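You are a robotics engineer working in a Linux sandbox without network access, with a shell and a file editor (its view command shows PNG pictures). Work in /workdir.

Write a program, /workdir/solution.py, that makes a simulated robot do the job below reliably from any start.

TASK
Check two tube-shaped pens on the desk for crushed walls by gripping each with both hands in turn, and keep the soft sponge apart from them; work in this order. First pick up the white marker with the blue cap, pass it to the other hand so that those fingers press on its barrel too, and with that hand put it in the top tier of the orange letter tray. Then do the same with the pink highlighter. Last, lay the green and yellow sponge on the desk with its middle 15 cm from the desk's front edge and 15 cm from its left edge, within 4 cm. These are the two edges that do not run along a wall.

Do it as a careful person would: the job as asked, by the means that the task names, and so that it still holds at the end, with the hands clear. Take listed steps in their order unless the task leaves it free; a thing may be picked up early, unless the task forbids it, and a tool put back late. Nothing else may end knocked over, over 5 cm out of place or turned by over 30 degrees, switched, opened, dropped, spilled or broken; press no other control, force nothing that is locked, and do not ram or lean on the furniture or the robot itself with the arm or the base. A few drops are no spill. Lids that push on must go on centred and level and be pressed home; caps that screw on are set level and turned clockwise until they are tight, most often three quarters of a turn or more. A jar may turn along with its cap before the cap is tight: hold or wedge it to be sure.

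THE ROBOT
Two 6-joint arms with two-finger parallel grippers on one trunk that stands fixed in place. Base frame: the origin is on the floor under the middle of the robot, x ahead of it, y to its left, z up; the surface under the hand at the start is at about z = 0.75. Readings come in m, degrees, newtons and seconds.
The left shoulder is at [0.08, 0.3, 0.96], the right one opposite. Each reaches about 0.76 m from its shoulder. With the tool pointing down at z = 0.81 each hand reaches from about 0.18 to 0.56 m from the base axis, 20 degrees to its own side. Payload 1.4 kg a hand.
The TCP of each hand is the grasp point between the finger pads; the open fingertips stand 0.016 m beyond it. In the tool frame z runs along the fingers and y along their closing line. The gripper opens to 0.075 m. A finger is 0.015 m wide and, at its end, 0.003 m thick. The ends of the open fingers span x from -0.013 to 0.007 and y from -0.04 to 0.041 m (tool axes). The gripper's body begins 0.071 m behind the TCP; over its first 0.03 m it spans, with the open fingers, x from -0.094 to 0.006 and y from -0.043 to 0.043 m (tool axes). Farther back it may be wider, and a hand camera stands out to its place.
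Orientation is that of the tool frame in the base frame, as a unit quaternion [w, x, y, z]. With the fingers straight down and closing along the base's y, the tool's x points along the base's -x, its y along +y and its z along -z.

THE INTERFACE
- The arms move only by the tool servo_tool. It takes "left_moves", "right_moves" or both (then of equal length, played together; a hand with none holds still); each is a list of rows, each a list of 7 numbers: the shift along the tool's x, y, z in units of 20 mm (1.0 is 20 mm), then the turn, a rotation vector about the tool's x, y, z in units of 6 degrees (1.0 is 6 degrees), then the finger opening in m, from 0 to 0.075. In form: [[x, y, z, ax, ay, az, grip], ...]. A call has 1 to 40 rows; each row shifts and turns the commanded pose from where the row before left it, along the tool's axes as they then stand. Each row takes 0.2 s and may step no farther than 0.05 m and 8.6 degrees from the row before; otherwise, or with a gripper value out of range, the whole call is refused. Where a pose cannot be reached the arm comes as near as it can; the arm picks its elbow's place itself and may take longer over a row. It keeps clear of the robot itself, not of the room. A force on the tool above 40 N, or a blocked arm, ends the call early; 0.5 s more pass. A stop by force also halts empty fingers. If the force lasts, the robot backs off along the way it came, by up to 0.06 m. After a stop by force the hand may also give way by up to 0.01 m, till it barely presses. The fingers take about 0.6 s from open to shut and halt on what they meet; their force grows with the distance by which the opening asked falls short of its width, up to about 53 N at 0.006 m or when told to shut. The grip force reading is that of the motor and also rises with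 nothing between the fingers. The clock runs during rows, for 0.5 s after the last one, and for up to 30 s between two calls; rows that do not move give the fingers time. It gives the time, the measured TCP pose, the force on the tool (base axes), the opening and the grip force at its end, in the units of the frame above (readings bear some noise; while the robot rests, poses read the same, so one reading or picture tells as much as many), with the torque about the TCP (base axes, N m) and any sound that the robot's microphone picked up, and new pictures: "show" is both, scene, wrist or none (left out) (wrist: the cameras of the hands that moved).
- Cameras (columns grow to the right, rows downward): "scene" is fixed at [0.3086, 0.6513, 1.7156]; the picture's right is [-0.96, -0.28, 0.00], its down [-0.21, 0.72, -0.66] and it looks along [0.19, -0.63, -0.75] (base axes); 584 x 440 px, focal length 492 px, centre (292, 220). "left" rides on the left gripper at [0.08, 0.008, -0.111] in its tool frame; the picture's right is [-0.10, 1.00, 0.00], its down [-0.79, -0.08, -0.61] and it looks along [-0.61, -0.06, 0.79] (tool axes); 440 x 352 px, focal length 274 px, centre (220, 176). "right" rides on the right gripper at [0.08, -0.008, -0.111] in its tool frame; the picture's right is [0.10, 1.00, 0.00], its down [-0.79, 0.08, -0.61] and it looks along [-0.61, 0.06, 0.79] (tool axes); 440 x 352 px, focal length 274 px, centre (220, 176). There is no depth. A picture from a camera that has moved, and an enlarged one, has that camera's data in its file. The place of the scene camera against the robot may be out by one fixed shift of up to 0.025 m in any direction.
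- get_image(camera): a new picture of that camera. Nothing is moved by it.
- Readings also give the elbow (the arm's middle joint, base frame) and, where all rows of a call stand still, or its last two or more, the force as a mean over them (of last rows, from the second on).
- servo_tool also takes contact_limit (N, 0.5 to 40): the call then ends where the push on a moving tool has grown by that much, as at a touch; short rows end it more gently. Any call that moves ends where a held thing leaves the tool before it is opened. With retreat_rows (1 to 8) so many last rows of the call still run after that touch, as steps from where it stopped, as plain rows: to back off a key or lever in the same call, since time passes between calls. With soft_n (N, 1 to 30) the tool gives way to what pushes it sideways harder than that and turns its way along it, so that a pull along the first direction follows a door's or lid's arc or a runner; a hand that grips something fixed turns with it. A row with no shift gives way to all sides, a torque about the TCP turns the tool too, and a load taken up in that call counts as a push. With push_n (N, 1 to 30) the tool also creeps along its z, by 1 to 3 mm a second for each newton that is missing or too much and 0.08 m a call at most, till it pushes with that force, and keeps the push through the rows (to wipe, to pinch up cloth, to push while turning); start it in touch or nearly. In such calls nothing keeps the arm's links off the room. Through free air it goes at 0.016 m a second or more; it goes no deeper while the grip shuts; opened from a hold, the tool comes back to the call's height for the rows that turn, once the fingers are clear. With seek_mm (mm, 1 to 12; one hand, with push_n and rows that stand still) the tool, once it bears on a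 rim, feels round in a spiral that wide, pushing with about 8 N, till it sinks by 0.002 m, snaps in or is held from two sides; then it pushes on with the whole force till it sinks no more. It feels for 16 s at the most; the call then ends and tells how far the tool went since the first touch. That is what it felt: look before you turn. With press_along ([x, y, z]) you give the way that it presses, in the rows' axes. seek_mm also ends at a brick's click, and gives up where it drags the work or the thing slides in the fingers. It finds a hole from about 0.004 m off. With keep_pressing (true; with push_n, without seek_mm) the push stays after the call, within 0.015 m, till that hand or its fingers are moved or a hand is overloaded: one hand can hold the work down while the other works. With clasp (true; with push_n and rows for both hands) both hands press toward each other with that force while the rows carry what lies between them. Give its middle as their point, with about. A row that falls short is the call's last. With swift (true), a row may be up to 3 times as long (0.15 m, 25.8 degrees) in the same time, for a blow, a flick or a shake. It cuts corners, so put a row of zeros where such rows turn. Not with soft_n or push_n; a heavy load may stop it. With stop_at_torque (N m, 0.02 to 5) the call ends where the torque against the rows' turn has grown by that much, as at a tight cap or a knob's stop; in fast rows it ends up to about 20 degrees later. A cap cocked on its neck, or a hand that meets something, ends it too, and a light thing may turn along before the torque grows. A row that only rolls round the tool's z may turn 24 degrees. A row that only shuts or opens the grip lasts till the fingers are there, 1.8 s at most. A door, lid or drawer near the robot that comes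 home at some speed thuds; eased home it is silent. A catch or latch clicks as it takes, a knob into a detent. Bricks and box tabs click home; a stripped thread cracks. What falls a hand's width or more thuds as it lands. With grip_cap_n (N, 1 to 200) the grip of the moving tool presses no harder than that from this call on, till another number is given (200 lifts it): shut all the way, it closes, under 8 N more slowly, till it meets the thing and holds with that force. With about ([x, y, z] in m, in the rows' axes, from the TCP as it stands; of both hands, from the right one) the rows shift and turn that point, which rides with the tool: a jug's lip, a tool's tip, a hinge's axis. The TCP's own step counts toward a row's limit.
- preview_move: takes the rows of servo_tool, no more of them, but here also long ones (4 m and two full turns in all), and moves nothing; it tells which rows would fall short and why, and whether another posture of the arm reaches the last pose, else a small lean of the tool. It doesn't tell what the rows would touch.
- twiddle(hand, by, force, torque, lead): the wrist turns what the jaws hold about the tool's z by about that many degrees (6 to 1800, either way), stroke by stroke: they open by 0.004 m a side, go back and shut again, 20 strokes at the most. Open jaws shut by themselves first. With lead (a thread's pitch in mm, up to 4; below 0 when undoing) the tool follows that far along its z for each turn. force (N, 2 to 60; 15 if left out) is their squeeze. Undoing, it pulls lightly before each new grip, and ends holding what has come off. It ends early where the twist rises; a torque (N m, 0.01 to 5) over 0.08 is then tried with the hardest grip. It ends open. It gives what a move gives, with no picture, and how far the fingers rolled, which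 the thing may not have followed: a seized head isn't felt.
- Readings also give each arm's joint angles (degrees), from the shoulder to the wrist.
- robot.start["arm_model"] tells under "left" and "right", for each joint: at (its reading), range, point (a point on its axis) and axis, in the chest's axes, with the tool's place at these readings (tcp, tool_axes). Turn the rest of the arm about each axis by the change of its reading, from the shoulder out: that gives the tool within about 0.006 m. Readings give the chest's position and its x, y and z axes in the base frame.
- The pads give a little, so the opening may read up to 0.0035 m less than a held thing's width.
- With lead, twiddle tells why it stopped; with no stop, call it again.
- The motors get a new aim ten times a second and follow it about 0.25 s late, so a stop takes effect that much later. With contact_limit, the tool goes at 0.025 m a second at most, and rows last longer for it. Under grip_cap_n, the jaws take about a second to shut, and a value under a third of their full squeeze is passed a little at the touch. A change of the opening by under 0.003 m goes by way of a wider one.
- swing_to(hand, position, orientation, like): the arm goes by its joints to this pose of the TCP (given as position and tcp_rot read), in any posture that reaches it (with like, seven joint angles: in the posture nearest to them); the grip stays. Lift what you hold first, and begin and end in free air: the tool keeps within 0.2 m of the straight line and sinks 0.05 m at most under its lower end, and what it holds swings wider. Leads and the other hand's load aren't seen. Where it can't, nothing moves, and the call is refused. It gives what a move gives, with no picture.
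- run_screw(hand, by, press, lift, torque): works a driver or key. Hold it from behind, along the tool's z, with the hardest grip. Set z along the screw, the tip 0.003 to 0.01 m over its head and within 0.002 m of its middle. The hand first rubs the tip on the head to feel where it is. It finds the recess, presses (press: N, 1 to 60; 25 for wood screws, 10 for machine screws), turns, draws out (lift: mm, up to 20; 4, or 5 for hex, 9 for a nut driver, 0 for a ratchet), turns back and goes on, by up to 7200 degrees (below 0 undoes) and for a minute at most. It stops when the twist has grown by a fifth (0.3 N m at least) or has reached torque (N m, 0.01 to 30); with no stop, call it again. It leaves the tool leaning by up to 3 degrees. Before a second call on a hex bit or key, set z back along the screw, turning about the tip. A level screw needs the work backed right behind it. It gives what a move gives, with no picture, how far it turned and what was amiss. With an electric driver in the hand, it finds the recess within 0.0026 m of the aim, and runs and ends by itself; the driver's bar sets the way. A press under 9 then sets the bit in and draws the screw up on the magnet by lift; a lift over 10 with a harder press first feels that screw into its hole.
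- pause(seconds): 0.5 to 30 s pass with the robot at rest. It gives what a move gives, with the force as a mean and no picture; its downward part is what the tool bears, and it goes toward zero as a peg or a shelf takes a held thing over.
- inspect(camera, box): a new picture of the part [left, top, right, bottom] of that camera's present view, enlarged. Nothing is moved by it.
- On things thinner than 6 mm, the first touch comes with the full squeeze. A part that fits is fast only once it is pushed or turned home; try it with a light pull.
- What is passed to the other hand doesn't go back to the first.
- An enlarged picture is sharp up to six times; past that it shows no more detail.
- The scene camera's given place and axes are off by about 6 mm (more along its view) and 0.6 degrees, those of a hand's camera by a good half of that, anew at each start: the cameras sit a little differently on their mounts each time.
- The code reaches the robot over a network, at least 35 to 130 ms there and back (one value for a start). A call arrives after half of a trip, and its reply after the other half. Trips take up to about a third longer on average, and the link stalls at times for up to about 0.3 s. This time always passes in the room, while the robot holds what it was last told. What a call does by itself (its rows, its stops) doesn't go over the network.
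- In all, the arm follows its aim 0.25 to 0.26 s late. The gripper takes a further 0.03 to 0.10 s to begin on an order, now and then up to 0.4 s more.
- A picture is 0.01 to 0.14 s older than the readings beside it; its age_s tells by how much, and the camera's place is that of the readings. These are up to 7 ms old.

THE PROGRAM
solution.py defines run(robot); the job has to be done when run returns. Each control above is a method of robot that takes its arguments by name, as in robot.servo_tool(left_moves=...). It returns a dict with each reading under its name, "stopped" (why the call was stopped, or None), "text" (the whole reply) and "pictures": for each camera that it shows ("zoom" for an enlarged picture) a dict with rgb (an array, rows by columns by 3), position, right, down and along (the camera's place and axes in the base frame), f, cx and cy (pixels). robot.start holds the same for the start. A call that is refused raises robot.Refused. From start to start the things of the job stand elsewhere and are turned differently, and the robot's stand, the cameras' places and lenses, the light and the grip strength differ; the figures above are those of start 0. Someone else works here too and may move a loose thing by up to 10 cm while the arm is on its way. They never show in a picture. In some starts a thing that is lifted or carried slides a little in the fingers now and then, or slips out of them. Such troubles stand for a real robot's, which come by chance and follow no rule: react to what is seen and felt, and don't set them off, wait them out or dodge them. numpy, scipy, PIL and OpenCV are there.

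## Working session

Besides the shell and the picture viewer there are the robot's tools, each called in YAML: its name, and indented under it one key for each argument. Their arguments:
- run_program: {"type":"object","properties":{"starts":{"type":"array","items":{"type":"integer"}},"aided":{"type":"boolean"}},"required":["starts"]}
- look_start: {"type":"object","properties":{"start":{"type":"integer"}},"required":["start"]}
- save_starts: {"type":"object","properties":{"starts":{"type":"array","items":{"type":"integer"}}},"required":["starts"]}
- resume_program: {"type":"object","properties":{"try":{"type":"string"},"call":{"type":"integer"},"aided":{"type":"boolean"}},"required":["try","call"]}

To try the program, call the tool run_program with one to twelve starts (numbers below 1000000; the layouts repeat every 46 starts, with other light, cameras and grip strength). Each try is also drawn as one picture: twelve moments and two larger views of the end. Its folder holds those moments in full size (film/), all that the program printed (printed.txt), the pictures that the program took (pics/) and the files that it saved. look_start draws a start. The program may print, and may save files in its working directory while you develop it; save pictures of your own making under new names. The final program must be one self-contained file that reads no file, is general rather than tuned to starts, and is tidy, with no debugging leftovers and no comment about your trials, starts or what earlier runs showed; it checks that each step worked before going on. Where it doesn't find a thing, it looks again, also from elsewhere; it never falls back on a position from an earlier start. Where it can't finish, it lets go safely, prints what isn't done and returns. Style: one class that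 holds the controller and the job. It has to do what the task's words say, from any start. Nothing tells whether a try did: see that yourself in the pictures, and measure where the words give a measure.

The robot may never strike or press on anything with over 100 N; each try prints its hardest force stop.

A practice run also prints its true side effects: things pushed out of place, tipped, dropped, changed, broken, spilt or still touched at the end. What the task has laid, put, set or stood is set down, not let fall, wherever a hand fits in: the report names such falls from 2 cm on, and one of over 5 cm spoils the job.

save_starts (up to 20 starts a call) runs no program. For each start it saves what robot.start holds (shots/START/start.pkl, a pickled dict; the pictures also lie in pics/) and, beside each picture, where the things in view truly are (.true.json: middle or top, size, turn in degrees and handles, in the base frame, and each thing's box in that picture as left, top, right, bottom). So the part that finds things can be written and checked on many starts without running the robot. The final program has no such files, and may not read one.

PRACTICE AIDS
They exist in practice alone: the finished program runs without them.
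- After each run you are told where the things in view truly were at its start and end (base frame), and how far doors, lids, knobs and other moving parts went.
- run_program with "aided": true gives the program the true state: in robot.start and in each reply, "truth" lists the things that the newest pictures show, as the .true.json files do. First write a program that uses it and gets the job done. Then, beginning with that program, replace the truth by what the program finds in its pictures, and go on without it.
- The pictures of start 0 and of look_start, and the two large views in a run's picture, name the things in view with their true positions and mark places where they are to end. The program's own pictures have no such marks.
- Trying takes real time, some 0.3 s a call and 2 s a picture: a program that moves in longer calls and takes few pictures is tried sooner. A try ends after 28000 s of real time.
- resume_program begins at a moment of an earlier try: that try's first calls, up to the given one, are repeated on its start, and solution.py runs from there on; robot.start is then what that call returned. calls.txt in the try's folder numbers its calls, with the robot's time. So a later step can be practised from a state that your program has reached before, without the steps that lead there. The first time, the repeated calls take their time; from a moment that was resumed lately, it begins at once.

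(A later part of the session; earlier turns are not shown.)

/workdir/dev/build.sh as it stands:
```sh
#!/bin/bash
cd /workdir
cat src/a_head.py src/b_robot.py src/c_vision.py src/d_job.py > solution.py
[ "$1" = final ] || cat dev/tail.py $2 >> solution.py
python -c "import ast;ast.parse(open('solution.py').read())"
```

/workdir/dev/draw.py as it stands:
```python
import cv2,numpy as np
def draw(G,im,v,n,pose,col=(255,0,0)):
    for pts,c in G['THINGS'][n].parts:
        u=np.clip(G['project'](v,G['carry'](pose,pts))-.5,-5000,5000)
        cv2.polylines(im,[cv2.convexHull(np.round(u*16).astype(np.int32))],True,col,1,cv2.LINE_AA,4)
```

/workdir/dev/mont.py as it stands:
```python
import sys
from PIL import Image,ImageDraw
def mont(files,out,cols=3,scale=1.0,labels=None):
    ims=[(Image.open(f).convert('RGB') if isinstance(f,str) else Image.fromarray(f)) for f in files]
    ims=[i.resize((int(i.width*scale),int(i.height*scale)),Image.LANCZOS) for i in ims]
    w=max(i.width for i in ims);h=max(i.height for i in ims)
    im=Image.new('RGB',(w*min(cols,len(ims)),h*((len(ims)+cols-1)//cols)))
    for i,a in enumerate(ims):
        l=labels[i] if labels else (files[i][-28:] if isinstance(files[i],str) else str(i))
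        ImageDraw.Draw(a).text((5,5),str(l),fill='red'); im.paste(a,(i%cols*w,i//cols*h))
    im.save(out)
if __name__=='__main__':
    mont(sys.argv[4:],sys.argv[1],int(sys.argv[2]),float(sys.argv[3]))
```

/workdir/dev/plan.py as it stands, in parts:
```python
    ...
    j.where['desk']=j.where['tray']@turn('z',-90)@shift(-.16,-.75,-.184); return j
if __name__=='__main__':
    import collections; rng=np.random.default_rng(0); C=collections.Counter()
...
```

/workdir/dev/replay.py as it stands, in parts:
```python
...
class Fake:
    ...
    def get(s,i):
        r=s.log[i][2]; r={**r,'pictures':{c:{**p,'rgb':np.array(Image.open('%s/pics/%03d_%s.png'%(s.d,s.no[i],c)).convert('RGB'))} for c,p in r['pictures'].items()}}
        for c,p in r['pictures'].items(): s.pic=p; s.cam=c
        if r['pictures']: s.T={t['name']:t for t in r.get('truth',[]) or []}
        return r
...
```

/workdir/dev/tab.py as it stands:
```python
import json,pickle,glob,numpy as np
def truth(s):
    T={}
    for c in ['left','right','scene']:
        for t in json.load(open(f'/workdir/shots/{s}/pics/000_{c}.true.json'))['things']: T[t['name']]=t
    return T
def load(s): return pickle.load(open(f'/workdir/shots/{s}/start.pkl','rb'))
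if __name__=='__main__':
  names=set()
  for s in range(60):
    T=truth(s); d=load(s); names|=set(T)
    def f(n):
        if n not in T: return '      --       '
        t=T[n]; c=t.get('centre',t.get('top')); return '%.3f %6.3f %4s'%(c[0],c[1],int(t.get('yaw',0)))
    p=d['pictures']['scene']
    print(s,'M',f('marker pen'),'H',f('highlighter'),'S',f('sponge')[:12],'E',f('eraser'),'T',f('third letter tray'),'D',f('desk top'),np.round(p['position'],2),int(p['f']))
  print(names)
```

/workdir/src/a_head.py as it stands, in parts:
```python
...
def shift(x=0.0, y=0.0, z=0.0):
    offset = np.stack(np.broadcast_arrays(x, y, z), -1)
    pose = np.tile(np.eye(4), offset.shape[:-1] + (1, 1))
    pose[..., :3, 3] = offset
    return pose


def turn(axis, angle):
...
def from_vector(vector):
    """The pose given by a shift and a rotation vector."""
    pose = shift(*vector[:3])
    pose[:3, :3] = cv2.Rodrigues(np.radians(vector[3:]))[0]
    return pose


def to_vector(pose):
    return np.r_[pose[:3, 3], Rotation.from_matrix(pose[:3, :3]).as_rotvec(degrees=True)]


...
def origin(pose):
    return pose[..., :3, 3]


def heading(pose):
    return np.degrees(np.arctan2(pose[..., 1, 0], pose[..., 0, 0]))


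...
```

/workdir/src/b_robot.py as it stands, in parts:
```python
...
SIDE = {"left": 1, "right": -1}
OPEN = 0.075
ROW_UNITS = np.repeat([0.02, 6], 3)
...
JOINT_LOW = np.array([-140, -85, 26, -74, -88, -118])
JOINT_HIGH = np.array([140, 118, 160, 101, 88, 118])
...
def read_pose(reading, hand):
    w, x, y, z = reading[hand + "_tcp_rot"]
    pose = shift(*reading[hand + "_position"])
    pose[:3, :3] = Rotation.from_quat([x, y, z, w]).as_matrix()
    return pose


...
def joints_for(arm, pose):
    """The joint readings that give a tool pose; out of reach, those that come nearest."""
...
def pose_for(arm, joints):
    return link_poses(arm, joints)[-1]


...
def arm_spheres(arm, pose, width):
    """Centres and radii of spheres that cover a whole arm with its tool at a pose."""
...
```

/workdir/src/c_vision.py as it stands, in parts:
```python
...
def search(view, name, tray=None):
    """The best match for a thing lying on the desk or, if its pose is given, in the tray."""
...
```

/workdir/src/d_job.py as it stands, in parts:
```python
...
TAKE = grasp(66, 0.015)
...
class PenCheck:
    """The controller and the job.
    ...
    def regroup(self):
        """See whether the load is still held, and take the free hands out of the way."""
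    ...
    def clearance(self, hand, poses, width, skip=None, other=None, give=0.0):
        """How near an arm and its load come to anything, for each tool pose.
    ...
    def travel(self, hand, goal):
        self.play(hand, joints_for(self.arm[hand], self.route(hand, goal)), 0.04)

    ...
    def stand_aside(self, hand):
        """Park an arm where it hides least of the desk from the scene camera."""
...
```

run_program:
  starts: [46,47,48,53,54,55]
  aided: true

```text
start 46: the program ran to its end; ended at 298 s after 115 calls; force stops 0; side effects: none; picture: runs/026_start46/film.png
truly, at the start (base frame, m): marker pen middle [0.506, -0.353, 0.759], turned 60.0 degrees; third letter tray top [0.772, 0.103, 0.934], turned -46.0 degrees; highlighter middle [0.268, -0.364, 0.758], turned 77.0 degrees; sponge middle [0.46, -0.148, 0.766]; desk top top [0.894, -0.377, 0.75], turned -45.0 degrees; eraser middle [0.383, -0.494, 0.756], turned -45.0 degrees; lower front tray link middle [0.636, -0.03, 0.825], turned to 0.0 degrees (shut 0.0, open 39.0); upper front tray link middle [0.689, 0.022, 0.914], turned to 0.0 degrees (shut 0.0, open 39.0); second tray tier middle [0.735, 0.067, 0.856], turned to 0.0 degrees (shut 0.0, open 39.0); three-tier letter tray middle [0.666, -0.001, 0.784], turned -46.0 degrees; lower rear tray link middle [0.758, 0.09, 0.825], turned to 0.0 degrees (shut 0.0, open 39.0); third tray tier middle [0.788, 0.119, 0.945], turned to 0.0 degrees (shut 0.0, open 39.0); upper rear tray link middle [0.811, 0.142, 0.914], turned to 0.0 degrees (shut 0.0, open 39.0); voucher file cover middle [0.818, -0.353, 0.752], turned to -0.0 degrees (shut 101.0, open 0.0)
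truly, at the end (base frame, m): marker pen middle [0.513, -0.218, 0.758], turned 21.0 degrees; third letter tray top [0.772, 0.103, 0.934], turned -45.0 degrees; highlighter middle [0.268, -0.364, 0.758], turned 77.0 degrees; sponge middle [0.46, -0.15, 0.766]; desk top top [0.894, -0.377, 0.75], turned -45.0 degrees; eraser middle [0.383, -0.494, 0.756], turned -45.0 degrees
truly, parts that move: lower front tray link turns from 0 (shut) to 39 (open) degrees: 0 at the start, 0 to 0 on the way, 0 at the end; upper front tray link turns from 0 (shut) to 39 (open) degrees: 0 at the start, 0 to 0 on the way, 0 at the end; second tray tier turns from 0 (shut) to 39 (open) degrees: 0 at the start, 0 to 0 on the way, 0 at the end; lower rear tray link turns from 0 (shut) to 39 (open) degrees: 0 at the start, 0 to 0 on the way, 0 at the end; third tray tier turns from 0 (shut) to 39 (open) degrees: 0 at the start, 0 to 0 on the way, 0 at the end; upper rear tray link turns from 0 (shut) to 39 (open) degrees: 0 at the start, 0 to 0 on the way, 0 at the end; voucher file cover turns from 101 (shut) to 0 (open) degrees: -0 at the start, -0 to -0 on the way, -0 at the end; voucher file spine turns from 90 (shut) to 0 (open) degrees: 0 at the start, 0 to 0 on the way, 0 at the end
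Trouble in passing the marker into the top tier: INJECTED drop at [0.5205, -0.1193, 0.9293] row 11/28
Trouble in passing the marker into the top tier: the marker is out of reach
Trouble in passing the marker into the top tier: the marker is out of reach
Trouble in passing the marker into the top tier: the marker is out of reach
Trouble in passing the marker into the top tier: the marker is out of reach
Trouble in passing the marker into the top tier: the marker is out of reach
Trouble in passing the marker into the top tier: the marker is out of reach
Trouble in passing the marker into the top tier: the marker is out of reach
Trouble in passing the marker into the top tier: the marker is out of reach
Trouble in passing the marker into the top tier: the marker is out of reach
Not done: passing the marker into the top tier; passing the highlighter into the top tier; finding the desk's edges; laying the sponge at its place

start 47: the program ran to its end; ended at 368 s after 146 calls; force stops 0; side effects: none; picture: runs/026_start47/film.png
truly, at the start (base frame, m): marker pen middle [0.388, -0.227, 0.759], turned -52.0 degrees; third letter tray top [0.771, 0.243, 0.934], turned -46.0 degrees; highlighter middle [0.259, -0.171, 0.758], turned -114.0 degrees; sponge middle [0.44, 0.013, 0.766]; eraser middle [0.383, -0.354, 0.756], turned -45.0 degrees; lower front tray link middle [0.636, 0.11, 0.825], turned to 0.0 degrees (shut 0.0, open 39.0); upper front tray link middle [0.689, 0.162, 0.914], turned to 0.0 degrees (shut 0.0, open 39.0); three-tier letter tray middle [0.665, 0.138, 0.784], turned -46.0 degrees; second tray tier middle [0.734, 0.206, 0.856], turned to 0.0 degrees (shut 0.0, open 39.0); lower rear tray link middle [0.758,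 0.229, 0.825], turned to 0.0 degrees (shut 0.0, open 39.0); third tray tier middle [0.787, 0.258, 0.945], turned to 0.0 degrees (shut 0.0, open 39.0); upper rear tray link middle [0.811, 0.282, 0.914], turned to 0.0 degrees (shut 0.0, open 39.0); voucher file cover middle [0.818, -0.282, 0.752], turned to -0.0 degrees (shut 101.0, open 0.0)
truly, at the end (base frame, m): marker pen middle [0.756, 0.157, 0.943], turned 15.0 degrees; third letter tray top [0.771, 0.243, 0.934], turned -45.0 degrees; highlighter middle [0.614, -0.08, 0.764], turned -118.0 degrees; sponge middle [0.44, 0.013, 0.766]; eraser middle [0.383, -0.354, 0.756], turned -45.0 degrees
truly, parts that move: lower front tray link turns from 0 (shut) to 39 (open) degrees: 0 at the start, 0 to 0 on the way, 0 at the end; upper front tray link turns from 0 (shut) to 39 (open) degrees: 0 at the start, 0 to 0 on the way, 0 at the end; second tray tier turns from 0 (shut) to 39 (open) degrees: 0 at the start, 0 to 0 on the way, 0 at the end; lower rear tray link turns from 0 (shut) to 39 (open) degrees: 0 at the start, 0 to 0 on the way, 0 at the end; third tray tier turns from 0 (shut) to 39 (open) degrees: 0 at the start, 0 to 0 on the way, 0 at the end; upper rear tray link turns from 0 (shut) to 39 (open) degrees: 0 at the start, 0 to 0 on the way, 0 at the end; voucher file cover turns from 101 (shut) to 0 (open) degrees: -0 at the start, -0 to -0 on the way, -0 at the end; bill file cover turns from 101 (shut) to 0 (open) degrees: -0 at the start, -0 to -0 on the way, -0 at the end
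Trouble in passing the highlighter into the top tier: INJECTED drop at [0.4951, -0.1276, 0.9202] row 19/40
Trouble in passing the highlighter into the top tier: the highlighter is out of reach
Trouble in passing the highlighter into the top tier: the highlighter is out of reach
Trouble in passing the highlighter into the top tier: the highlighter is out of reach
Trouble in passing the highlighter into the top tier: the highlighter is out of reach
Trouble in passing the highlighter into the top tier: the highlighter is out of reach
Trouble in passing the highlighter into the top tier: the highlighter is out of reach
Trouble in passing the highlighter into the top tier: the highlighter is out of reach
Trouble in passing the highlighter into the top tier: the highlighter is out of reach
Trouble in passing the highlighter into the top tier: the highlighter is out of reach
Not done: passing the highlighter into the top tier; finding the desk's edges; laying the sponge at its place

start 48: the program ran to its end; ended at 773 s after 318 calls; force stops 0; side effects: none; picture: runs/026_start48/film.png
truly, at the start (base frame, m): marker pen middle [0.576, -0.132, 0.759], turned 1.0 degrees; third letter tray top [0.781, 0.233, 0.934], turned -46.0 degrees; highlighter middle [0.289, -0.161, 0.758], turned -162.0 degrees; sponge middle [0.449, 0.032, 0.766]; eraser middle [0.392, -0.364, 0.756], turned -45.0 degrees; lower front tray link middle [0.645, 0.1, 0.825], turned to 0.0 degrees (shut 0.0, open 39.0); upper front tray link middle [0.699, 0.152, 0.914], turned to 0.0 degrees (shut 0.0, open 39.0); three-tier letter tray middle [0.675, 0.128, 0.784], turned -46.0 degrees; second tray tier middle [0.744, 0.196, 0.856], turned to 0.0 degrees (shut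 0.0, open 39.0); lower rear tray link middle [0.767, 0.219, 0.825], turned to 0.0 degrees (shut 0.0, open 39.0); third tray tier middle [0.797, 0.248, 0.945], turned to 0.0 degrees (shut 0.0, open 39.0); upper rear tray link middle [0.821, 0.272, 0.914], turned to 0.0 degrees (shut 0.0, open 39.0); voucher file cover middle [0.818, -0.282, 0.752], turned to -0.0 degrees (shut 101.0, open 0.0)
truly, at the end (base frame, m): marker pen middle [0.758, 0.147, 0.942], turned 27.0 degrees; third letter tray top [0.781, 0.233, 0.934], turned -46.0 degrees; highlighter middle [0.717, 0.182, 0.942], turned 26.0 degrees; sponge middle [0.332, -0.218, 0.766]
truly, parts that move: lower front tray link turns from 0 (shut) to 39 (open) degrees: 0 at the start, 0 to 0 on the way, 0 at the end; upper front tray link turns from 0 (shut) to 39 (open) degrees: 0 at the start, 0 to 0 on the way, 0 at the end; second tray tier turns from 0 (shut) to 39 (open) degrees: 0 at the start, 0 to 0 on the way, 0 at the end; lower rear tray link turns from 0 (shut) to 39 (open) degrees: 0 at the start, 0 to 0 on the way, 0 at the end; third tray tier turns from 0 (shut) to 39 (open) degrees: 0 at the start, 0 to 0 on the way, 0 at the end; upper rear tray link turns from 0 (shut) to 39 (open) degrees: 0 at the start, 0 to 0 on the way, 0 at the end; voucher file cover turns from 101 (shut) to 0 (open) degrees: -0 at the start, -0 to -0 on the way, -0 at the end; bill file cover turns from 101 (shut) to 0 (open) degrees: -0 at the start, -0 to -0 on the way, -0 at the end
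Trouble in passing the marker into the top tier: INJECTED drop at [0.4544, -0.2077, 0.8089] row 18/33
Trouble in passing the highlighter into the top tier: INJECTED drop at [0.3921, -0.1828, 0.9032] row 5/34
Trouble in passing the highlighter into the top tier: the left arm fell short
Trouble in passing the highlighter into the top tier: the left arm fell short
Trouble in laying the sponge at its place: INJECTED drop at [0.4291, -0.0908, 0.8277] row 16/40
All done.

start 53: the program ran to its end; ended at 405 s after 155 calls; force stops 0; side effects: none; picture: runs/026_start53/film.png
truly, at the start (base frame, m): marker pen middle [0.322, -0.119, 0.759], turned 44.0 degrees; third letter tray top [0.773, 0.241, 0.934], turned -46.0 degrees; highlighter middle [0.392, -0.184, 0.758], turned 154.0 degrees; sponge middle [0.441, 0.04, 0.766]; desk top top [0.894, -0.306, 0.75], turned -45.0 degrees; eraser middle [0.384, -0.356, 0.756], turned -45.0 degrees; lower front tray link middle [0.637, 0.108, 0.825], turned to 0.0 degrees (shut 0.0, open 39.0); upper front tray link middle [0.69, 0.16, 0.914], turned to 0.0 degrees (shut 0.0, open 39.0); three-tier letter tray middle [0.666, 0.137, 0.784], turned -46.0 degrees; second tray tier middle [0.735, 0.205, 0.856], turned to 0.0 degrees (shut 0.0, open 39.0); lower rear tray link middle [0.759, 0.228, 0.825], turned to 0.0 degrees (shut 0.0, open 39.0); third tray tier middle [0.789, 0.257, 0.945], turned to 0.0 degrees (shut 0.0, open 39.0); upper rear tray link middle [0.812, 0.28, 0.914], turned to 0.0 degrees (shut 0.0, open 39.0); voucher file cover middle [0.818, -0.282, 0.752], turned to -0.0 degrees (shut 101.0, open 0.0)
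truly, at the end (base frame, m): marker pen middle [0.754, 0.142, 0.943], turned 12.0 degrees; third letter tray top [0.773, 0.241, 0.934], turned -45.0 degrees; highlighter middle [0.658, -0.186, 0.758], turned -165.0 degrees; sponge middle [0.441, 0.04, 0.766]; desk top top [0.894, -0.306, 0.75], turned -45.0 degrees; eraser middle [0.384, -0.356, 0.756], turned -45.0 degrees
truly, parts that move: lower front tray link turns from 0 (shut) to 39 (open) degrees: 0 at the start, 0 to 0 on the way, 0 at the end; upper front tray link turns from 0 (shut) to 39 (open) degrees: 0 at the start, 0 to 0 on the way, 0 at the end; second tray tier turns from 0 (shut) to 39 (open) degrees: 0 at the start, 0 to 0 on the way, 0 at the end; lower rear tray link turns from 0 (shut) to 39 (open) degrees: 0 at the start, 0 to 0 on the way, 0 at the end; third tray tier turns from 0 (shut) to 39 (open) degrees: 0 at the start, 0 to 0 on the way, 0 at the end; upper rear tray link turns from 0 (shut) to 39 (open) degrees: 0 at the start, 0 to 0 on the way, 0 at the end; voucher file cover turns from 101 (shut) to 0 (open) degrees: -0 at the start, -0 to -0 on the way, -0 at the end; bill file cover turns from 101 (shut) to 0 (open) degrees: -0 at the start, -0 to -0 on the way, -0 at the end
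Trouble in passing the highlighter into the top tier: INJECTED drop at [0.4982, -0.1587, 0.9188] row 13/40
Trouble in passing the highlighter into the top tier: the highlighter is out of reach
Trouble in passing the highlighter into the top tier: the highlighter is out of reach
Trouble in passing the highlighter into the top tier: the highlighter is out of reach
Trouble in passing the highlighter into the top tier: the highlighter is out of reach
Trouble in passing the highlighter into the top tier: the highlighter is out of reach
Trouble in passing the highlighter into the top tier: the highlighter is out of reach
Trouble in passing the highlighter into the top tier: the highlighter is out of reach
Trouble in passing the highlighter into the top tier: the highlighter is out of reach
Trouble in passing the highlighter into the top tier: the highlighter is out of reach
Not done: passing the highlighter into the top tier; finding the desk's edges; laying the sponge at its place

start 54: the program ran to its end; ended at 583 s after 235 calls; force stops 0; side effects: none; picture: runs/026_start54/film.png
truly, at the start (base frame, m): marker pen middle [0.434, -0.098, 0.759], turned -88.0 degrees; third letter tray top [0.784, 0.23, 0.934], turned -46.0 degrees; highlighter middle [0.372, -0.225, 0.758], turned 121.0 degrees; sponge middle [0.453, 0.028, 0.766]; desk top top [0.894, -0.306, 0.75], turned -45.0 degrees; eraser middle [0.396, -0.368, 0.756], turned -45.0 degrees; lower front tray link middle [0.648, 0.097, 0.825], turned to 0.0 degrees (shut 0.0, open 39.0); upper front tray link middle [0.701, 0.149, 0.914], turned to 0.0 degrees (shut 0.0, open 39.0); three-tier letter tray middle [0.678, 0.126, 0.784], turned -46.0 degrees; second tray tier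 middle [0.747, 0.193, 0.856], turned to 0.0 degrees (shut 0.0, open 39.0); lower rear tray link middle [0.77, 0.217, 0.825], turned to 0.0 degrees (shut 0.0, open 39.0); third tray tier middle [0.8, 0.246, 0.945], turned to 0.0 degrees (shut 0.0, open 39.0); upper rear tray link middle [0.823, 0.269, 0.914], turned to 0.0 degrees (shut 0.0, open 39.0); voucher file cover middle [0.818, -0.282, 0.752], turned to -0.0 degrees (shut 101.0, open 0.0)
truly, at the end (base frame, m): marker pen middle [0.77, 0.136, 0.944], turned 15.0 degrees; third letter tray top [0.784, 0.23, 0.934], turned -45.0 degrees; highlighter middle [0.739, 0.179, 0.943], turned 46.0 degrees; sponge middle [0.331, -0.217, 0.766]; desk top top [0.894, -0.306, 0.75], turned -45.0 degrees
truly, parts that move: lower front tray link turns from 0 (shut) to 39 (open) degrees: 0 at the start, 0 to 0 on the way, 0 at the end; upper front tray link turns from 0 (shut) to 39 (open) degrees: 0 at the start, 0 to 0 on the way, 0 at the end; second tray tier turns from 0 (shut) to 39 (open) degrees: 0 at the start, 0 to 0 on the way, 0 at the end; lower rear tray link turns from 0 (shut) to 39 (open) degrees: 0 at the start, 0 to 0 on the way, 0 at the end; third tray tier turns from 0 (shut) to 39 (open) degrees: 0 at the start, 0 to 0 on the way, 0 at the end; upper rear tray link turns from 0 (shut) to 39 (open) degrees: 0 at the start, 0 to 0 on the way, 0 at the end; voucher file cover turns from 101 (shut) to 0 (open) degrees: -0 at the start, -0 to -0 on the way, -0 at the end; bill file cover turns from 101 (shut) to 0 (open) degrees: -0 at the start, -0 to -0 on the way, -0 at the end
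Trouble in passing the marker into the top tier: INJECTED drop at [0.415, -0.1139, 0.8289] row 1/18
Trouble in passing the highlighter into the top tier: INJECTED drop at [0.5496, -0.0468, 0.9145] row 27/40
Trouble in laying the sponge at its place: INJECTED drop at [0.4545, -0.0041, 0.8201] row 5/29
All done.

start 55: the program ran to its end; ended at 580 s after 238 calls; force stops 0; side effects: none; picture: runs/026_start55/film.png
truly, at the start (base frame, m): marker pen middle [0.494, -0.199, 0.759], turned -78.0 degrees; third letter tray top [0.783, 0.16, 0.934], turned -46.0 degrees; highlighter middle [0.257, -0.201, 0.758], turned 62.0 degrees; sponge middle [0.394, -0.064, 0.766]; desk top top [0.894, -0.377, 0.75], turned -45.0 degrees; eraser middle [0.395, -0.437, 0.756], turned -45.0 degrees; lower front tray link middle [0.648, 0.027, 0.825], turned to 0.0 degrees (shut 0.0, open 39.0); upper front tray link middle [0.701, 0.079, 0.914], turned to 0.0 degrees (shut 0.0, open 39.0); three-tier letter tray middle [0.677, 0.056, 0.784], turned -46.0 degrees; second tray tier middle [0.746, 0.123, 0.856], turned to 0.0 degrees (shut 0.0, open 39.0); lower rear tray link middle [0.77, 0.147, 0.825], turned to 0.0 degrees (shut 0.0, open 39.0); third tray tier middle [0.799, 0.176, 0.945], turned to 0.0 degrees (shut 0.0, open 39.0); upper rear tray link middle [0.823, 0.199, 0.914], turned to 0.0 degrees (shut 0.0, open 39.0); voucher file cover middle [0.818, -0.353, 0.752], turned to -0.0 degrees (shut 101.0, open 0.0)
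truly, at the end (base frame, m): marker pen middle [0.707, 0.066, 0.944], turned -38.0 degrees; third letter tray top [0.783, 0.16, 0.934], turned -45.0 degrees; highlighter middle [0.755, 0.134, 0.942], turned 26.0 degrees; sponge middle [0.327, -0.292, 0.766]; desk top top [0.894, -0.377, 0.75], turned -45.0 degrees
truly, parts that move: lower front tray link turns from 0 (shut) to 39 (open) degrees: 0 at the start, 0 to 0 on the way, 0 at the end; upper front tray link turns from 0 (shut) to 39 (open) degrees: 0 at the start, 0 to 0 on the way, 0 at the end; second tray tier turns from 0 (shut) to 39 (open) degrees: 0 at the start, 0 to 0 on the way, 0 at the end; lower rear tray link turns from 0 (shut) to 39 (open) degrees: 0 at the start, 0 to 0 on the way, 0 at the end; third tray tier turns from 0 (shut) to 39 (open) degrees: 0 at the start, 0 to 0 on the way, 0 at the end; upper rear tray link turns from 0 (shut) to 39 (open) degrees: 0 at the start, 0 to 0 on the way, 0 at the end; voucher file cover turns from 101 (shut) to 0 (open) degrees: -0 at the start, -0 to -0 on the way, -0 at the end; bill file cover turns from 101 (shut) to 0 (open) degrees: -0 at the start, -0 to -0 on the way, -0 at the end
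Trouble in passing the marker into the top tier: INJECTED drop at [0.5934, 0.0257, 1.0221] row 16/24
Trouble in laying the sponge at its place: INJECTED drop at [0.3897, -0.0798, 0.812] row 2/23
All done.
```

```bash
cd /workdir && cat > dev/t26.py <<'E'
from plan import *
import pickle,glob
np.set_printoptions(precision=2,suppress=True,linewidth=200)
DESK=json.load(open('desks.json')); out=[]
for d in sorted(glob.glob('/workdir/runs/'+sys.argv[1]+'*')):
    s=int(d.split('start')[1])%46; k=DESK[str(s)]; D=shift(*k[:3])@turn('z',k[3]-.4)@shift(-1.207/2,-.981/2)
    L=pickle.load(open(d+'/log.pkl','rb')); last=L[0][2]; P_=[]
    for n,k,r in L:
        if 'left_moves' in k:
            if k['left_moves'][0][6]==0:
                p=read_pose(last,'left')
                if len(k['left_moves'])>12 or not P_:
                  for row in k['left_moves']: p=p@from_vector(np.array(row[:6])*ROW_UNITS); P_.append(p@inv(shift(-.04)@TAKE))
            elif P_:
                P_=np.array(P_); out.append((s,D,P_)); q=origin(P_)-[.06,.3,0]; rr=norm(q[:,:2],axis=1); inl=origin(inv(D)@P_)[:,:2].min(1)
                print(s,'at',origin(P_[0]),'skew %d'%(heading(P_[0])-np.degrees(np.arctan2(q[0,1],q[0,0]))),'r',rr[2::6],'in',inl[2::6],'z',q[2::6,2]); P_=[]
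        if 'left_position' in r: last=r
pickle.dump(out,open('paths.pkl','wb'))
E
cd dev; python t26.py 025 | cut -c1-190; cd ..; python dev/replay.py 026_start48 170 260 | grep -v "search\|fit" | cut -c1-150; grep -o "left hand out of reach.*" -a runs/026_start48/log.pkl | cut -c1-250
```

```text
35 at [ 0.41 -0.2   0.88] skew -68 r [0.61 0.63 0.65 0.67 0.67 0.67 0.65] in [0.17 0.2  0.24 0.25 0.25 0.23 0.2 ] z [0.88 0.93 0.94 0.95 0.97 1.   1.03]
35 at [ 0.41 -0.21  0.86] skew 11 r [0.62 0.63 0.64 0.63 0.6 ] in [0.16 0.22 0.22 0.19 0.11] z [0.86 0.93 0.97 1.02 1.07]
36 at [ 0.38 -0.2   0.83] skew -66 r [0.59 0.61 0.64 0.65 0.66 0.66 0.65] in [0.15 0.18 0.22 0.24 0.23 0.21 0.18] z [0.83 0.89 0.9  0.92 0.94 0.97 1.  ]
36 at [ 0.37 -0.21  0.83] skew -63 r [0.6  0.57 0.58 0.62 0.64 0.66 0.67 0.67 0.67] in [0.14 0.15 0.17 0.2  0.22 0.23 0.21 0.19 0.15] z [0.83 0.92 0.94 0.94 0.95 0.96 0.97 0.99 1.01]
37 at [ 0.41 -0.21  0.85] skew 12 r [0.62 0.64 0.64 0.61 0.66] in [0.15 0.17 0.17 0.12 0.15] z [0.85 0.91 0.98 1.06 1.05]
37 at [ 0.42 -0.22  0.85] skew 9 r [0.63 0.64 0.64 0.62 0.6 ] in [0.16 0.17 0.17 0.15 0.09] z [0.85 0.91 0.96 1.01 1.07]
38 at [ 0.42 -0.2   0.84] skew 12 r [0.62 0.63 0.66 0.68 0.67] in [0.18 0.22 0.24 0.23 0.17] z [0.84 0.9  0.94 0.98 1.03]
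38 at [ 0.42 -0.21  0.84] skew 9 r [0.62 0.64 0.66 0.66 0.65 0.64] in [0.17 0.22 0.24 0.23 0.17 0.12] z [0.84 0.9  0.93 0.97 1.02 1.06]
39 at [ 0.42 -0.12  0.83] skew -5 r [0.56 0.6  0.63 0.64 0.63 0.68] in [0.14 0.18 0.2  0.19 0.15 0.19] z [0.83 0.86 0.92 0.98 1.06 1.04]
39 at [ 0.42 -0.2   0.84] skew 12 r [0.62 0.64 0.65 0.64 0.62] in [0.2  0.22 0.22 0.18 0.12] z [0.84 0.89 0.94 1.01 1.07]
40 at [ 0.37 -0.21  0.83] skew -61 r [0.6  0.57 0.58 0.62 0.65 0.67 0.68] in [0.13 0.15 0.17 0.21 0.23 0.24 0.23] z [0.83 0.91 0.94 0.94 0.95 0.96 0.97]
40 at [ 0.43 -0.21  0.84] skew 11 r [0.62 0.64 0.67 0.69 0.68] in [0.18 0.23 0.25 0.24 0.19] z [0.84 0.9  0.93 0.96 1.  ]
41 at [ 0.35 -0.2   0.84] skew 2 r [0.58 0.62 0.64 0.64 0.62 0.64] in [0.15 0.2  0.22 0.21 0.15 0.15] z [0.84 0.88 0.92 0.98 1.05 1.06]
41 at [ 0.42 -0.21  0.84] skew 11 r [0.62 0.63 0.64 0.63 0.61 0.59] in [0.2  0.21 0.22 0.2  0.15 0.09] z [0.84 0.9  0.92 0.96 1.01 1.06]
42 at [ 0.42 -0.21  0.85] skew 13 r [0.63 0.65 0.66 0.65 0.63 0.68] in [0.17 0.24 0.24 0.21 0.14 0.18] z [0.85 0.89 0.95 1.01 1.08 1.06]
42 at [ 0.43 -0.21  0.84] skew 10 r [0.63 0.64 0.65 0.65 0.62 0.65] in [0.17 0.23 0.23 0.2  0.14 0.13] z [0.84 0.91 0.95 1.   1.06 1.06]
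43 at [ 0.35 -0.2   0.88] skew -63 r [0.58 0.55 0.56 0.6  0.62 0.64 0.64 0.63 0.61 0.65] in [0.15 0.12 0.14 0.19 0.21 0.21 0.21 0.18 0.14 0.16] z [0.88 0.97 0.99 0.99 1.   1.   1.02 1.03 1.0
43 at [ 0.35 -0.2   0.89] skew -60 r [0.58 0.58 0.6  0.63 0.64 0.63 0.63 0.61 0.59 0.56 0.57] in [0.15 0.15 0.18 0.21 0.22 0.22 0.2  0.18 0.14 0.1  0.08] z [0.89 0.98 0.99 0.98 0.97 0.97 0.9
44 at [ 0.36 -0.2   0.87] skew -61 r [0.59 0.6  0.63 0.64 0.65 0.65 0.64] in [0.11 0.13 0.16 0.18 0.18 0.17 0.15] z [0.87 0.93 0.94 0.96 0.98 1.01 1.05]
44 at [ 0.42 -0.22  0.84] skew 13 r [0.63 0.64 0.65 0.65 0.64 0.63] in [0.15 0.17 0.19 0.17 0.13 0.1 ] z [0.84 0.9  0.94 0.98 1.04 1.07]
45 at [ 0.41 -0.21  0.9 ] skew 15 r [0.62 0.64 0.65 0.64 0.62] in [0.19 0.22 0.23 0.19 0.12] z [0.9  0.93 0.97 1.02 1.08]
45 at [ 0.42 -0.21  0.86] skew 13 r [0.62 0.63 0.64 0.63 0.61 0.61] in [0.2  0.21 0.22 0.19 0.13 0.09] z [0.86 0.92 0.95 0.99 1.04 1.07]
175 hand_over highlighter
188 put_in_tray highlighter
189 set_down tray
190 set_down.travel l n34 [ 402 -172  879] moved [14  4 50] F[ 0 -1 -2] w0.0/39 INJECTED drop at [0.3921, -0.1828, 0.9032] row 5/34 cpu 2.8
192 PRINT Trouble in passing the highlighter into the top tier: INJECTED drop at [0.3921, -0.1828, 0.9032] row 5/34
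197 pick highlighter left put
201 PRINT Trouble in passing the highlighter into the top tier: the left arm fell short
205 pick highlighter left put
209 PRINT Trouble in passing the highlighter into the top tier: the left arm fell short
213 pick highlighter left move
223 lay_within_reach left put
223 set_down desk
238 pick highlighter left put
245 put_in_tray highlighter
246 set_down tray
left hand out of reach, approached as far as the arm can: row 1 (row 1: the arm can't take that pose from this posture; short by 0.0 m and 4.0 degrees)
left hand out of reach, approached as far as the arm can
left hand out of reach, approached as far as the arm can: row 13 (row 13: the arm would meet the robot's body; short by 0.022 m and 2.0 degrees)
left hand out of reach, approached as far as the arm can
left hand out of reach, approached as far as the arm can: row 13 (row 13: the arm would meet the robot's body; short by 0.022 m and 2.0 degrees)
left hand out of reach, approached as far as the arm can
left hand out of reach, approached as far as the arm can: row 1 (row 1: the arm can't take that pose from this posture; short by 0.0 m and 3.0 degrees)
left hand out of reach, approached as far as the arm can
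```

```bash
cd /workdir && python dev/replay.py 026_start48 193 204 -m | cut -c1-150; python - <<'E'
import pickle,re,glob
L=pickle.load(open('/workdir/runs/026_start48/log.pkl','rb'))
for i,(n,k,r) in enumerate(L):
    m=re.search(r'can: (.*)',r.get('text',''))
    if m or 197<i<204: print(i,n,len(k.get('left_moves',[])),r.get('left_joint angles'),r.get('left_position'),m and m[1])
for d in sorted(glob.glob('/workdir/runs/02[3-6]*/log.pkl')):
  for i,(n,k,r) in enumerate(pickle.load(open(d,'rb'))):
    m=re.search(r'can: (.*)',r.get('text',''))
    if m: print(d[14:25],i,list(k)[0],m[1])
E
```

```text
193 regroup.grip l n3 [ 401 -172  878] moved [-1  0 -1] F[-1  0  0] w20.0/0  
194 stand_aside.travel l n40 [ 349  500 1038] moved [-52 672 159] F[ 0 -1 -3] w20.0/0  
195 stand_aside.travel l n12 [ 165  522 1068] moved [-183   20   25] F[ 1  0 -2] w20.0/0  
196   search scene high s0.89 v0.94 at [ 354 -228  758] -32 err [-6 -3  0] 0
197   search zoom high s0.91 v0.99 at [ 355 -228  758] -32 err [-5 -3  0] 0
197 pick highlighter left put
198 pick.travel l n40 [486  85 956] moved [ 324 -437 -116] F[0 0 0] w75.0/0  
199 pick.travel l n14 [ 311 -175  845] moved [-176 -258 -111] F[0 4 0] w75.0/0  
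201 PRINT Trouble in passing the highlighter into the top tier: the left arm fell short
202 stand_aside.travel l n40 [ 304  496 1050] moved [ -8 671 205] F[3 1 4] w75.0/0  
203 stand_aside.travel l n10 [ 164  524 1075] moved [-137   29   25] F[2 1 2] w75.0/0  
204   search scene high s0.89 v0.94 at [ 355 -228  758] -32 err [-6 -3  0] 0
135 servo_tool 3 [19.2, 49.8, 0.0, 66.5, -9.8, 115.3, 27.3] [0.7196, 0.1269, 0.9712] row 1 (row 1: the arm can't take that pose from this posture; short by 0.0 m and 4.0 degrees)
198 servo_tool 40 [33.0, 15.6, 0.0, 98.0, 22.7, 109.7, 21.5] [0.479, 0.0769, 0.9726] None
199 servo_tool 14 [70.0, 38.6, 0.0, 91.1, 6.0, 117.0, 28.7] [0.3002, -0.1934, 0.8637] row 13 (row 13: the arm would meet the robot's body; short by 0.022 m and 2.0 degrees)
200 swing_to 0 [69.9, 38.5, 0.0, 91.1, 6.0, 117.0, 28.6] [0.3009, -0.1931, 0.8642] None
201 swing_to 0 [69.9, 38.5, 0.0, 91.1, 6.0, 117.0, 28.6] [0.3009, -0.1931, 0.8641] None
202 servo_tool 40 [-38.6, -22.0, 0.0, 112.7, 44.5, 96.4, 6.8] [0.2899, 0.5008, 1.0608] None
203 servo_tool 10 [-69.8, -33.8, 0.0, 113.4, 54.6, 89.9, 0.2] [0.1449, 0.5294, 1.0836] None
207 servo_tool 14 [70.3, 38.5, 0.0, 91.1, 6.3, 117.1, 29.1] [0.2971, -0.1934, 0.8627] row 13 (row 13: the arm would meet the robot's body; short by 0.022 m and 2.0 degrees)
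254 servo_tool 3 [16.2, 42.8, 0.0, 63.7, 20.1, 110.1, 38.7] [0.6673, 0.1559, 0.9712] row 1 (row 1: the arm can't take that pose from this posture; short by 0.0 m and 3.0 degrees)
023_start24 41 left_moves row 28 (row 28: the arm would meet the robot's body; short by 0.003 m and 3.0 degrees)
023_start24 84 left_moves row 25 (row 25: the arm would meet the robot's body; short by 0.003 m and 5.0 degrees)
024_start29 88 left_moves row 1 (row 1: the arm can't take that pose from this posture; short by 0.0 m and 4.0 degrees)
024_start29 129 left_moves row 1 (row 1: the arm can't take that pose from this posture; short by 0.0 m and 4.0 degrees)
024_start30 135 left_moves row 1 (row 1: the arm can't take that pose from this posture; short by 0.0 m and 3.0 degrees)
024_start33 88 left_moves row 1 (row 1: the arm can't take that pose from this posture; short by 0.0 m and 4.0 degrees)
024_start33 127 left_moves row 1 (row 1: the arm can't take that pose from this posture; short by 0.0 m and 3.0 degrees)
026_start48 135 left_moves row 1 (row 1: the arm can't take that pose from this posture; short by 0.0 m and 4.0 degrees)
026_start48 199 left_moves row 13 (row 13: the arm would meet the robot's body; short by 0.022 m and 2.0 degrees)
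026_start48 207 left_moves row 13 (row 13: the arm would meet the robot's body; short by 0.022 m and 2.0 degrees)
026_start48 254 left_moves row 1 (row 1: the arm can't take that pose from this posture; short by 0.0 m and 3.0 degrees)
```

```bash
cd /workdir && cat > dev/x4.py <<'E'

def _run(robot):
    s=PenCheck(robot); s.regroup(); rng=np.random.default_rng(0); out=[]
    for hand in SIDE:
        arm=s.arm[hand]; q0=np.array([-20*SIDE[hand],10,80,50,0,0]); s.travel(hand,pose_for(arm,q0))
        q=rng.uniform(JOINT_LOW+3,JOINT_HIGH-3,(6000,6)); q[:,0]=rng.uniform(-100,40,6000)*SIDE[hand]
        q=q[(s.clearance(hand,pose_for(arm,q),OPEN,'desk')>-0.01)&(pose_for(arm,q)[:,2,3]<1.15)&(pose_for(arm,q)[:,2,3]>.74)&(norm(joints_for(arm,pose_for(arm,q))-q,axis=1)<1)][:500]
        for g in q:
            Q=np.linspace(q0,g,25); P=pose_for(arm,Q)
            rows=[[*(to_vector(inv(a)@b)/ROW_UNITS).tolist(),OPEN] for a,b in zip(P,P[1:])]
            try: r=robot._r.preview_move(**{hand+'_moves':rows}); out.append((hand,Q,r['text']))
            except robot.Refused as e: print(e)
        s.stand_aside(hand)
    _pickle.dump(out,open('prev.pkl','wb'))
E
dev/build.sh dev dev/x4.py
```

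```text
(no output)
```

run_program:
  starts: [48]
  aided: true

```text
start 48: the program ran to its end; ended at 104 s after 1010 calls; force stops 0; side effects: none; picture: runs/027_start48/film.png
truly, at the start (base frame, m): marker pen middle [0.576, -0.132, 0.759], turned 1.0 degrees; third letter tray top [0.781, 0.233, 0.934], turned -46.0 degrees; highlighter middle [0.289, -0.161, 0.758], turned -162.0 degrees; sponge middle [0.449, 0.032, 0.766]; eraser middle [0.392, -0.364, 0.756], turned -45.0 degrees; lower front tray link middle [0.645, 0.1, 0.825], turned to 0.0 degrees (shut 0.0, open 39.0); upper front tray link middle [0.699, 0.152, 0.914], turned to 0.0 degrees (shut 0.0, open 39.0); three-tier letter tray middle [0.675, 0.128, 0.784], turned -46.0 degrees; second tray tier middle [0.744, 0.196, 0.856], turned to 0.0 degrees (shut 0.0, open 39.0); lower rear tray link middle [0.767, 0.219, 0.825], turned to 0.0 degrees (shut 0.0, open 39.0); third tray tier middle [0.797, 0.248, 0.945], turned to 0.0 degrees (shut 0.0, open 39.0); upper rear tray link middle [0.821, 0.272, 0.914], turned to 0.0 degrees (shut 0.0, open 39.0); voucher file cover middle [0.818, -0.282, 0.752], turned to -0.0 degrees (shut 101.0, open 0.0)
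truly, at the end (base frame, m): marker pen middle [0.576, -0.132, 0.759], turned 1.0 degrees; third letter tray top [0.781, 0.233, 0.934], turned -46.0 degrees; highlighter middle [0.289, -0.161, 0.758], turned -162.0 degrees; sponge middle [0.449, 0.032, 0.766]
truly, parts that move: lower front tray link turns from 0 (shut) to 39 (open) degrees: 0 at the start, 0 to 0 on the way, 0 at the end; upper front tray link turns from 0 (shut) to 39 (open) degrees: 0 at the start, 0 to 0 on the way, 0 at the end; second tray tier turns from 0 (shut) to 39 (open) degrees: 0 at the start, 0 to 0 on the way, 0 at the end; lower rear tray link turns from 0 (shut) to 39 (open) degrees: 0 at the start, 0 to 0 on the way, 0 at the end; third tray tier turns from 0 (shut) to 39 (open) degrees: 0 at the start, 0 to 0 on the way, 0 at the end; upper rear tray link turns from 0 (shut) to 39 (open) degrees: 0 at the start, 0 to 0 on the way, 0 at the end; voucher file cover turns from 101 (shut) to 0 (open) degrees: -0 at the start, -0 to -0 on the way, -0 at the end
```

```bash
cd /workdir && cat > dev/t27.py <<'E'
from plan import *
import pickle,collections
np.set_printoptions(precision=3,suppress=True,linewidth=200)
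O=pickle.load(open('/workdir/runs/027_start48/prev.pkl','rb'))
if __name__=='__main__':
  C=collections.Counter(re.sub(r'[\d.]+|left|right','#',t)[:230] for h,Q,t in O)
  for k,v in C.most_common(8): print(v,repr(k))
E
cd dev; python t27.py
```

```text
953 'every row is in reach'
5 "# hand would fall short: row # (row #: the arm would meet the robot's body; short by # m and # degrees; no clear posture reaches the last pose from here; it does with the tool turned by [-#, #, -#] degrees about the base axes)"
3 "# hand would fall short: row # (row #: the arm would meet the robot's body; short by # m and # degrees; no clear posture reaches the last pose from here; it does with the tool turned by [#, #, -#] degrees about the base axes)"
3 "# hand would fall short: row #, # (row #: the arm would meet the robot's body; short by # m and # degrees; no clear posture reaches the last pose from here; it does with the tool turned by [#, #, -#] degrees about the base axes)"
3 "# hand would fall short: row # (row #: the arm would meet the robot's body; short by # m and # degrees; no clear posture reaches the last pose from here)"
3 "# hand would fall short: row #, #, # (row #: the arm would meet the robot's body; short by # m and # degrees; no clear posture reaches the last pose from here; it does with the tool turned by [-#, #, -#] degrees about the base axe"
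2 "# hand would fall short: row # (row #: the arm would meet the robot's body; short by # m and # degrees; no clear posture reaches the last pose from here; it does with the tool turned by [#, -#, -#] degrees about the base axes)"
2 "# hand would fall short: row #, #, #, #, # (row #: the arm would meet the robot's body; short by # m and # degrees; no clear posture reaches the last pose from here)"
```

```bash
cd /workdir && cat > dev/t28.py <<'E'
from t27 import *
j=job(2); j.where={}
good=[];bad=[]
for h,Q,t in O:
    m=re.search(r"\(row (\d+): ([^;]*)",t); n=int(m[1]) if m else 99
    P_=pose_for(j.arm[h],Q); c=j.clearance(h,P_,OPEN); S,r=arm_spheres(j.arm[h],P_,OPEN); S=S*[1,SIDE[h],1]
    good+=[S[k] for k in range(12,min(n,25))]
    if m:
        own=(cdist(S[n][:-16],S[n][-7:])-r[:-16,None]-r[-7:]).min()
        bad.append((h,m[2][8:22],Q[n].round(),c[n].round(3),own.round(3),S[n]))
good=np.array(good)
for b in bad:
    d=norm(good-b[-1],axis=2).min(0); d2=np.hypot(*b[-1][:,:2].T)-r; k=d2.argmin(); z=(b[-1][:-7,2]-r[:-7]); kz=z.argmin()
    print(*b[:-1],'axis',k-len(r),d2[k].round(3),b[-1][k],'low',b[-1][kz].round(2))
print((np.hypot(good[...,0],good[...,1])-r).min(1).round(2)[np.argsort((np.hypot(good[...,0],good[...,1])-r).min(1))[[0,10,50,100,300]]])
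E
cd dev; python t28.py
```

```text
left would meet the [-85. -10. 146.  69.  60. -90.] -0.003 0.026 axis -14 0.105 [0.075 0.126 0.947] low [-0.    0.16  0.86]
left would meet the [ -5.  -9. 137.  80.  43. -20.] 0.008 0.001 axis -197 0.174 [0.114 0.133 0.93 ] low [0.16 0.27 0.88]
left would meet the [-61. -33. 129.  68.  42.  -4.] 0.008 -0.007 axis -121 0.081 [0.059 0.064 1.056] low [0.05 0.13 0.92]
left would meet the [  7.  58. 146. -67. -79. 110.] -0.01 0.061 axis -7 0.273 [0.08  0.302 0.96 ] low [0.22 0.42 0.74]
left would meet the [-47. -15. 149.   4. -70. -15.] -0.009 0.077 axis -25 0.205 [0.174 0.16  0.988] low [0.16 0.24 0.87]
left would meet the [-98. -30. 139.  48. -40.  12.] -0.0 0.004 axis -14 0.055 [0.032 0.092 1.057] low [0.13 0.13 0.87]
left would meet the [-94. -44. 134.  79.  20. -64.] 0.018 0.006 axis -121 0.103 [0.02  0.107 0.988] low [-0.03  0.22  0.91]
left would meet the [-34.   3. 120.  82.  42.  11.] 0.021 -0.002 axis -199 0.138 [0.083 0.112 0.935] low [0.11 0.16 0.88]
left would meet the [-67. -61. 120.  88.  36.  22.] 0.014 -0.003 axis -118 0.157 [0.076 0.144 1.104] low [0.05 0.17 0.99]
left would meet the [  0. -22. 126.  88.  12.  24.] 0.029 0.003 axis -13 0.255 [0.004 0.3   1.214] low [0.15 0.31 0.89]
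left would meet the [ 14. -57. 134.  56. -76. -21.] 0.003 -0.006 axis -12 0.232 [-0.082  0.264  1.132] low [0.1  0.35 0.98]
left would meet the [-18. -50. 134.  81. -36.  28.] 0.011 0.001 axis -8 0.259 [0.085 0.292 1.167] low [0.16 0.37 0.92]
left would meet the [-56.  83.  33.  70.  78. -93.] -0.004 0.192 axis -2 0.177 [0.192 0.101 0.987] low [ 0.28 -0.21  0.74]
left would meet the [ 12. -61. 138.  76.  68.  63.] 0.02 0.006 axis -121 0.21 [0.116 0.182 1.081] low [0.14 0.32 0.94]
left would meet the [-54. -77. 133.  50. -23.  -5.] 0.002 -0.007 axis -53 0.209 [0.127 0.174 1.071] low [0.1  0.27 1.  ]
left would meet the [-15. -44. 155.  46. -12. 105.] -0.005 0.017 axis -9 0.261 [0.062 0.299 1.103] low [0.22 0.35 0.83]
left would meet the [-77. -25. 141.  46.  63.  22.] -0.008 0.009 axis -119 0.053 [0.034 0.048 0.954] low [-0.04  0.11  0.88]
left would meet the [-25. -67. 122.  74. -52. -14.] 0.011 0.003 axis -14 0.256 [0.133 0.266 1.208] low [0.07 0.32 1.03]
left would meet the [-17. -50. 123.  72. -10.  -7.] 0.01 -0.004 axis -16 0.26 [0.116 0.282 1.205] low [0.22 0.24 0.97]
left would meet the [-64.  52.  67.  19.  44.  14.] -0.008 0.243 axis -13 0.139 [0.17  0.071 1.124] low [ 0.23 -0.26  0.79]
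left would meet the [-70. -36. 128. -19.  54. -34.] -0.038 0.163 axis -195 0.016 [-0.014  0.012  1.198] low [0.05 0.09 1.07]
left would meet the [-83.  17. 102.  26. -18.  30.] -0.009 0.209 axis -8 0.052 [0.096 0.016 1.124] low [ 0.16 -0.1   0.85]
left would meet the [ 37. -12. 127.  91.   8. -74.] 0.006 -0.008 axis -1 0.242 [0.033 0.28  1.218] low [0.19 0.31 0.88]
left would meet the [ 23.  16. 115.  84. -27. -33.] -0.009 0.026 axis -7 0.278 [0.078 0.308 0.96 ] low [0.16 0.38 0.84]
left would meet the [-72.  50.  52.  62.  60.  12.] 0.005 0.208 axis -12 0.104 [0.146 0.03  1.131] low [ 0.08 -0.21  0.87]
right would meet the [ 73. -39. 122.  84.  60.  17.] 0.026 -0.005 axis -14 0.131 [0.114 0.13  1.139] low [0.22 0.23 0.98]
right would meet the [ 50. -69. 139.  85.  47. -67.] 0.009 0.0 axis -14 0.215 [0.121 0.227 1.097] low [0.13 0.28 0.95]
right would meet the [ 39.  10. 112.  62. -38.  20.] -0.001 0.075 axis -196 0.147 [0.145 0.032 0.904] low [0.17 0.09 0.86]
right would meet the [ 23. -29. 148.  44. -51.  28.] -0.002 0.014 axis -196 0.139 [0.11  0.087 0.922] low [0.12 0.13 0.86]
right would meet the [-16. -44. 127.  66.  22.  -4.] 0.011 0.002 axis -13 0.228 [-0.08   0.261  1.167] low [0.22 0.38 0.93]
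right would meet the [ 77. -55. 154.  44.  34.  59.] -0.002 0.021 axis -14 0.142 [0.093 0.159 1.046] low [0.17 0.18 0.84]
right would meet the [ 61. -35. 141.  78.  52.  84.] 0.016 0.012 axis -14 0.166 [0.14  0.154 1.027] low [0.22 0.24 0.88]
right would meet the [ 45.  17. 140.  89.  77.  -2.] -0.007 -0.005 axis -10 0.209 [0.175 0.184 1.094] low [0.17 0.19 0.89]
right would meet the [ 86. -64. 133.  79.  30.  90.] 0.016 0.003 axis -123 0.153 [0.092 0.13  1.027] low [0.12 0.18 0.93]
right would meet the [-35.  35. 137.  68. -82.  48.] -0.008 0.051 axis -7 0.281 [0.076 0.311 0.96 ] low [0.2  0.4  0.84]
right would meet the [ 76. -39. 122.  43. -67. -63.] -0.048 0.152 axis -191 0.003 [-0.005  0.004  1.093] low [0.12 0.07 1.03]
right would meet the [-28.  38. 110.  88.  64. -45.] -0.006 0.108 axis -7 0.279 [0.078 0.309 0.96 ] low [0.31 0.43 0.86]
right would meet the [  1.  -0. 126.  76.  81.  28.] 0.018 -0.001 axis -1 0.27 [0.079 0.3   1.224] low [0.21 0.4  0.93]
right would meet the [ 67.  62.  88. -27.  40. -47.] -0.003 0.239 axis -13 0.128 [0.167 0.045 1.074] low [ 0.38 -0.13  0.7 ]
right would meet the [ 49.  36.  94.  46. -50. -22.] -0.008 0.199 axis -196 0.162 [ 0.158 -0.041  0.83 ] low [ 0.22 -0.04  0.78]
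right would meet the [ 57. -49. 134.  76. -20.  26.] 0.015 -0.0 axis -143 0.136 [0.074 0.121 1.004] low [0.07 0.2  0.9 ]
right would meet the [ 71. -56. 154.  44.  43.  59.] 0.006 0.023 axis -14 0.155 [0.107 0.165 1.052] low [0.21 0.2  0.86]
right would meet the [ 37.   5. 133.  66.  49.  64.] 0.008 0.043 axis -17 0.224 [0.097 0.222 0.886] low [0.22 0.3  0.81]
right would meet the [-15.  18. 130.  87. -55.   5.] 0.002 -0.007 axis -197 0.223 [0.128 0.184 0.922] low [0.17 0.27 0.86]
right would meet the [ 36. -51. 146.  70.  18. -96.] 0.016 0.007 axis -14 0.237 [0.175 0.217 1.047] low [0.19 0.33 0.87]
right would meet the [ 24. -55. 136.  72.  12. -18.] 0.006 0.002 axis -16 0.253 [0.109 0.278 1.152] low [0.18 0.27 0.9 ]
right would meet the [-15.  25. 115.  80.  51.  41.] -0.004 0.029 axis -7 0.275 [0.079 0.305 0.96 ] low [0.17 0.44 0.83]
[0.01 0.03 0.05 0.06 0.09]
```

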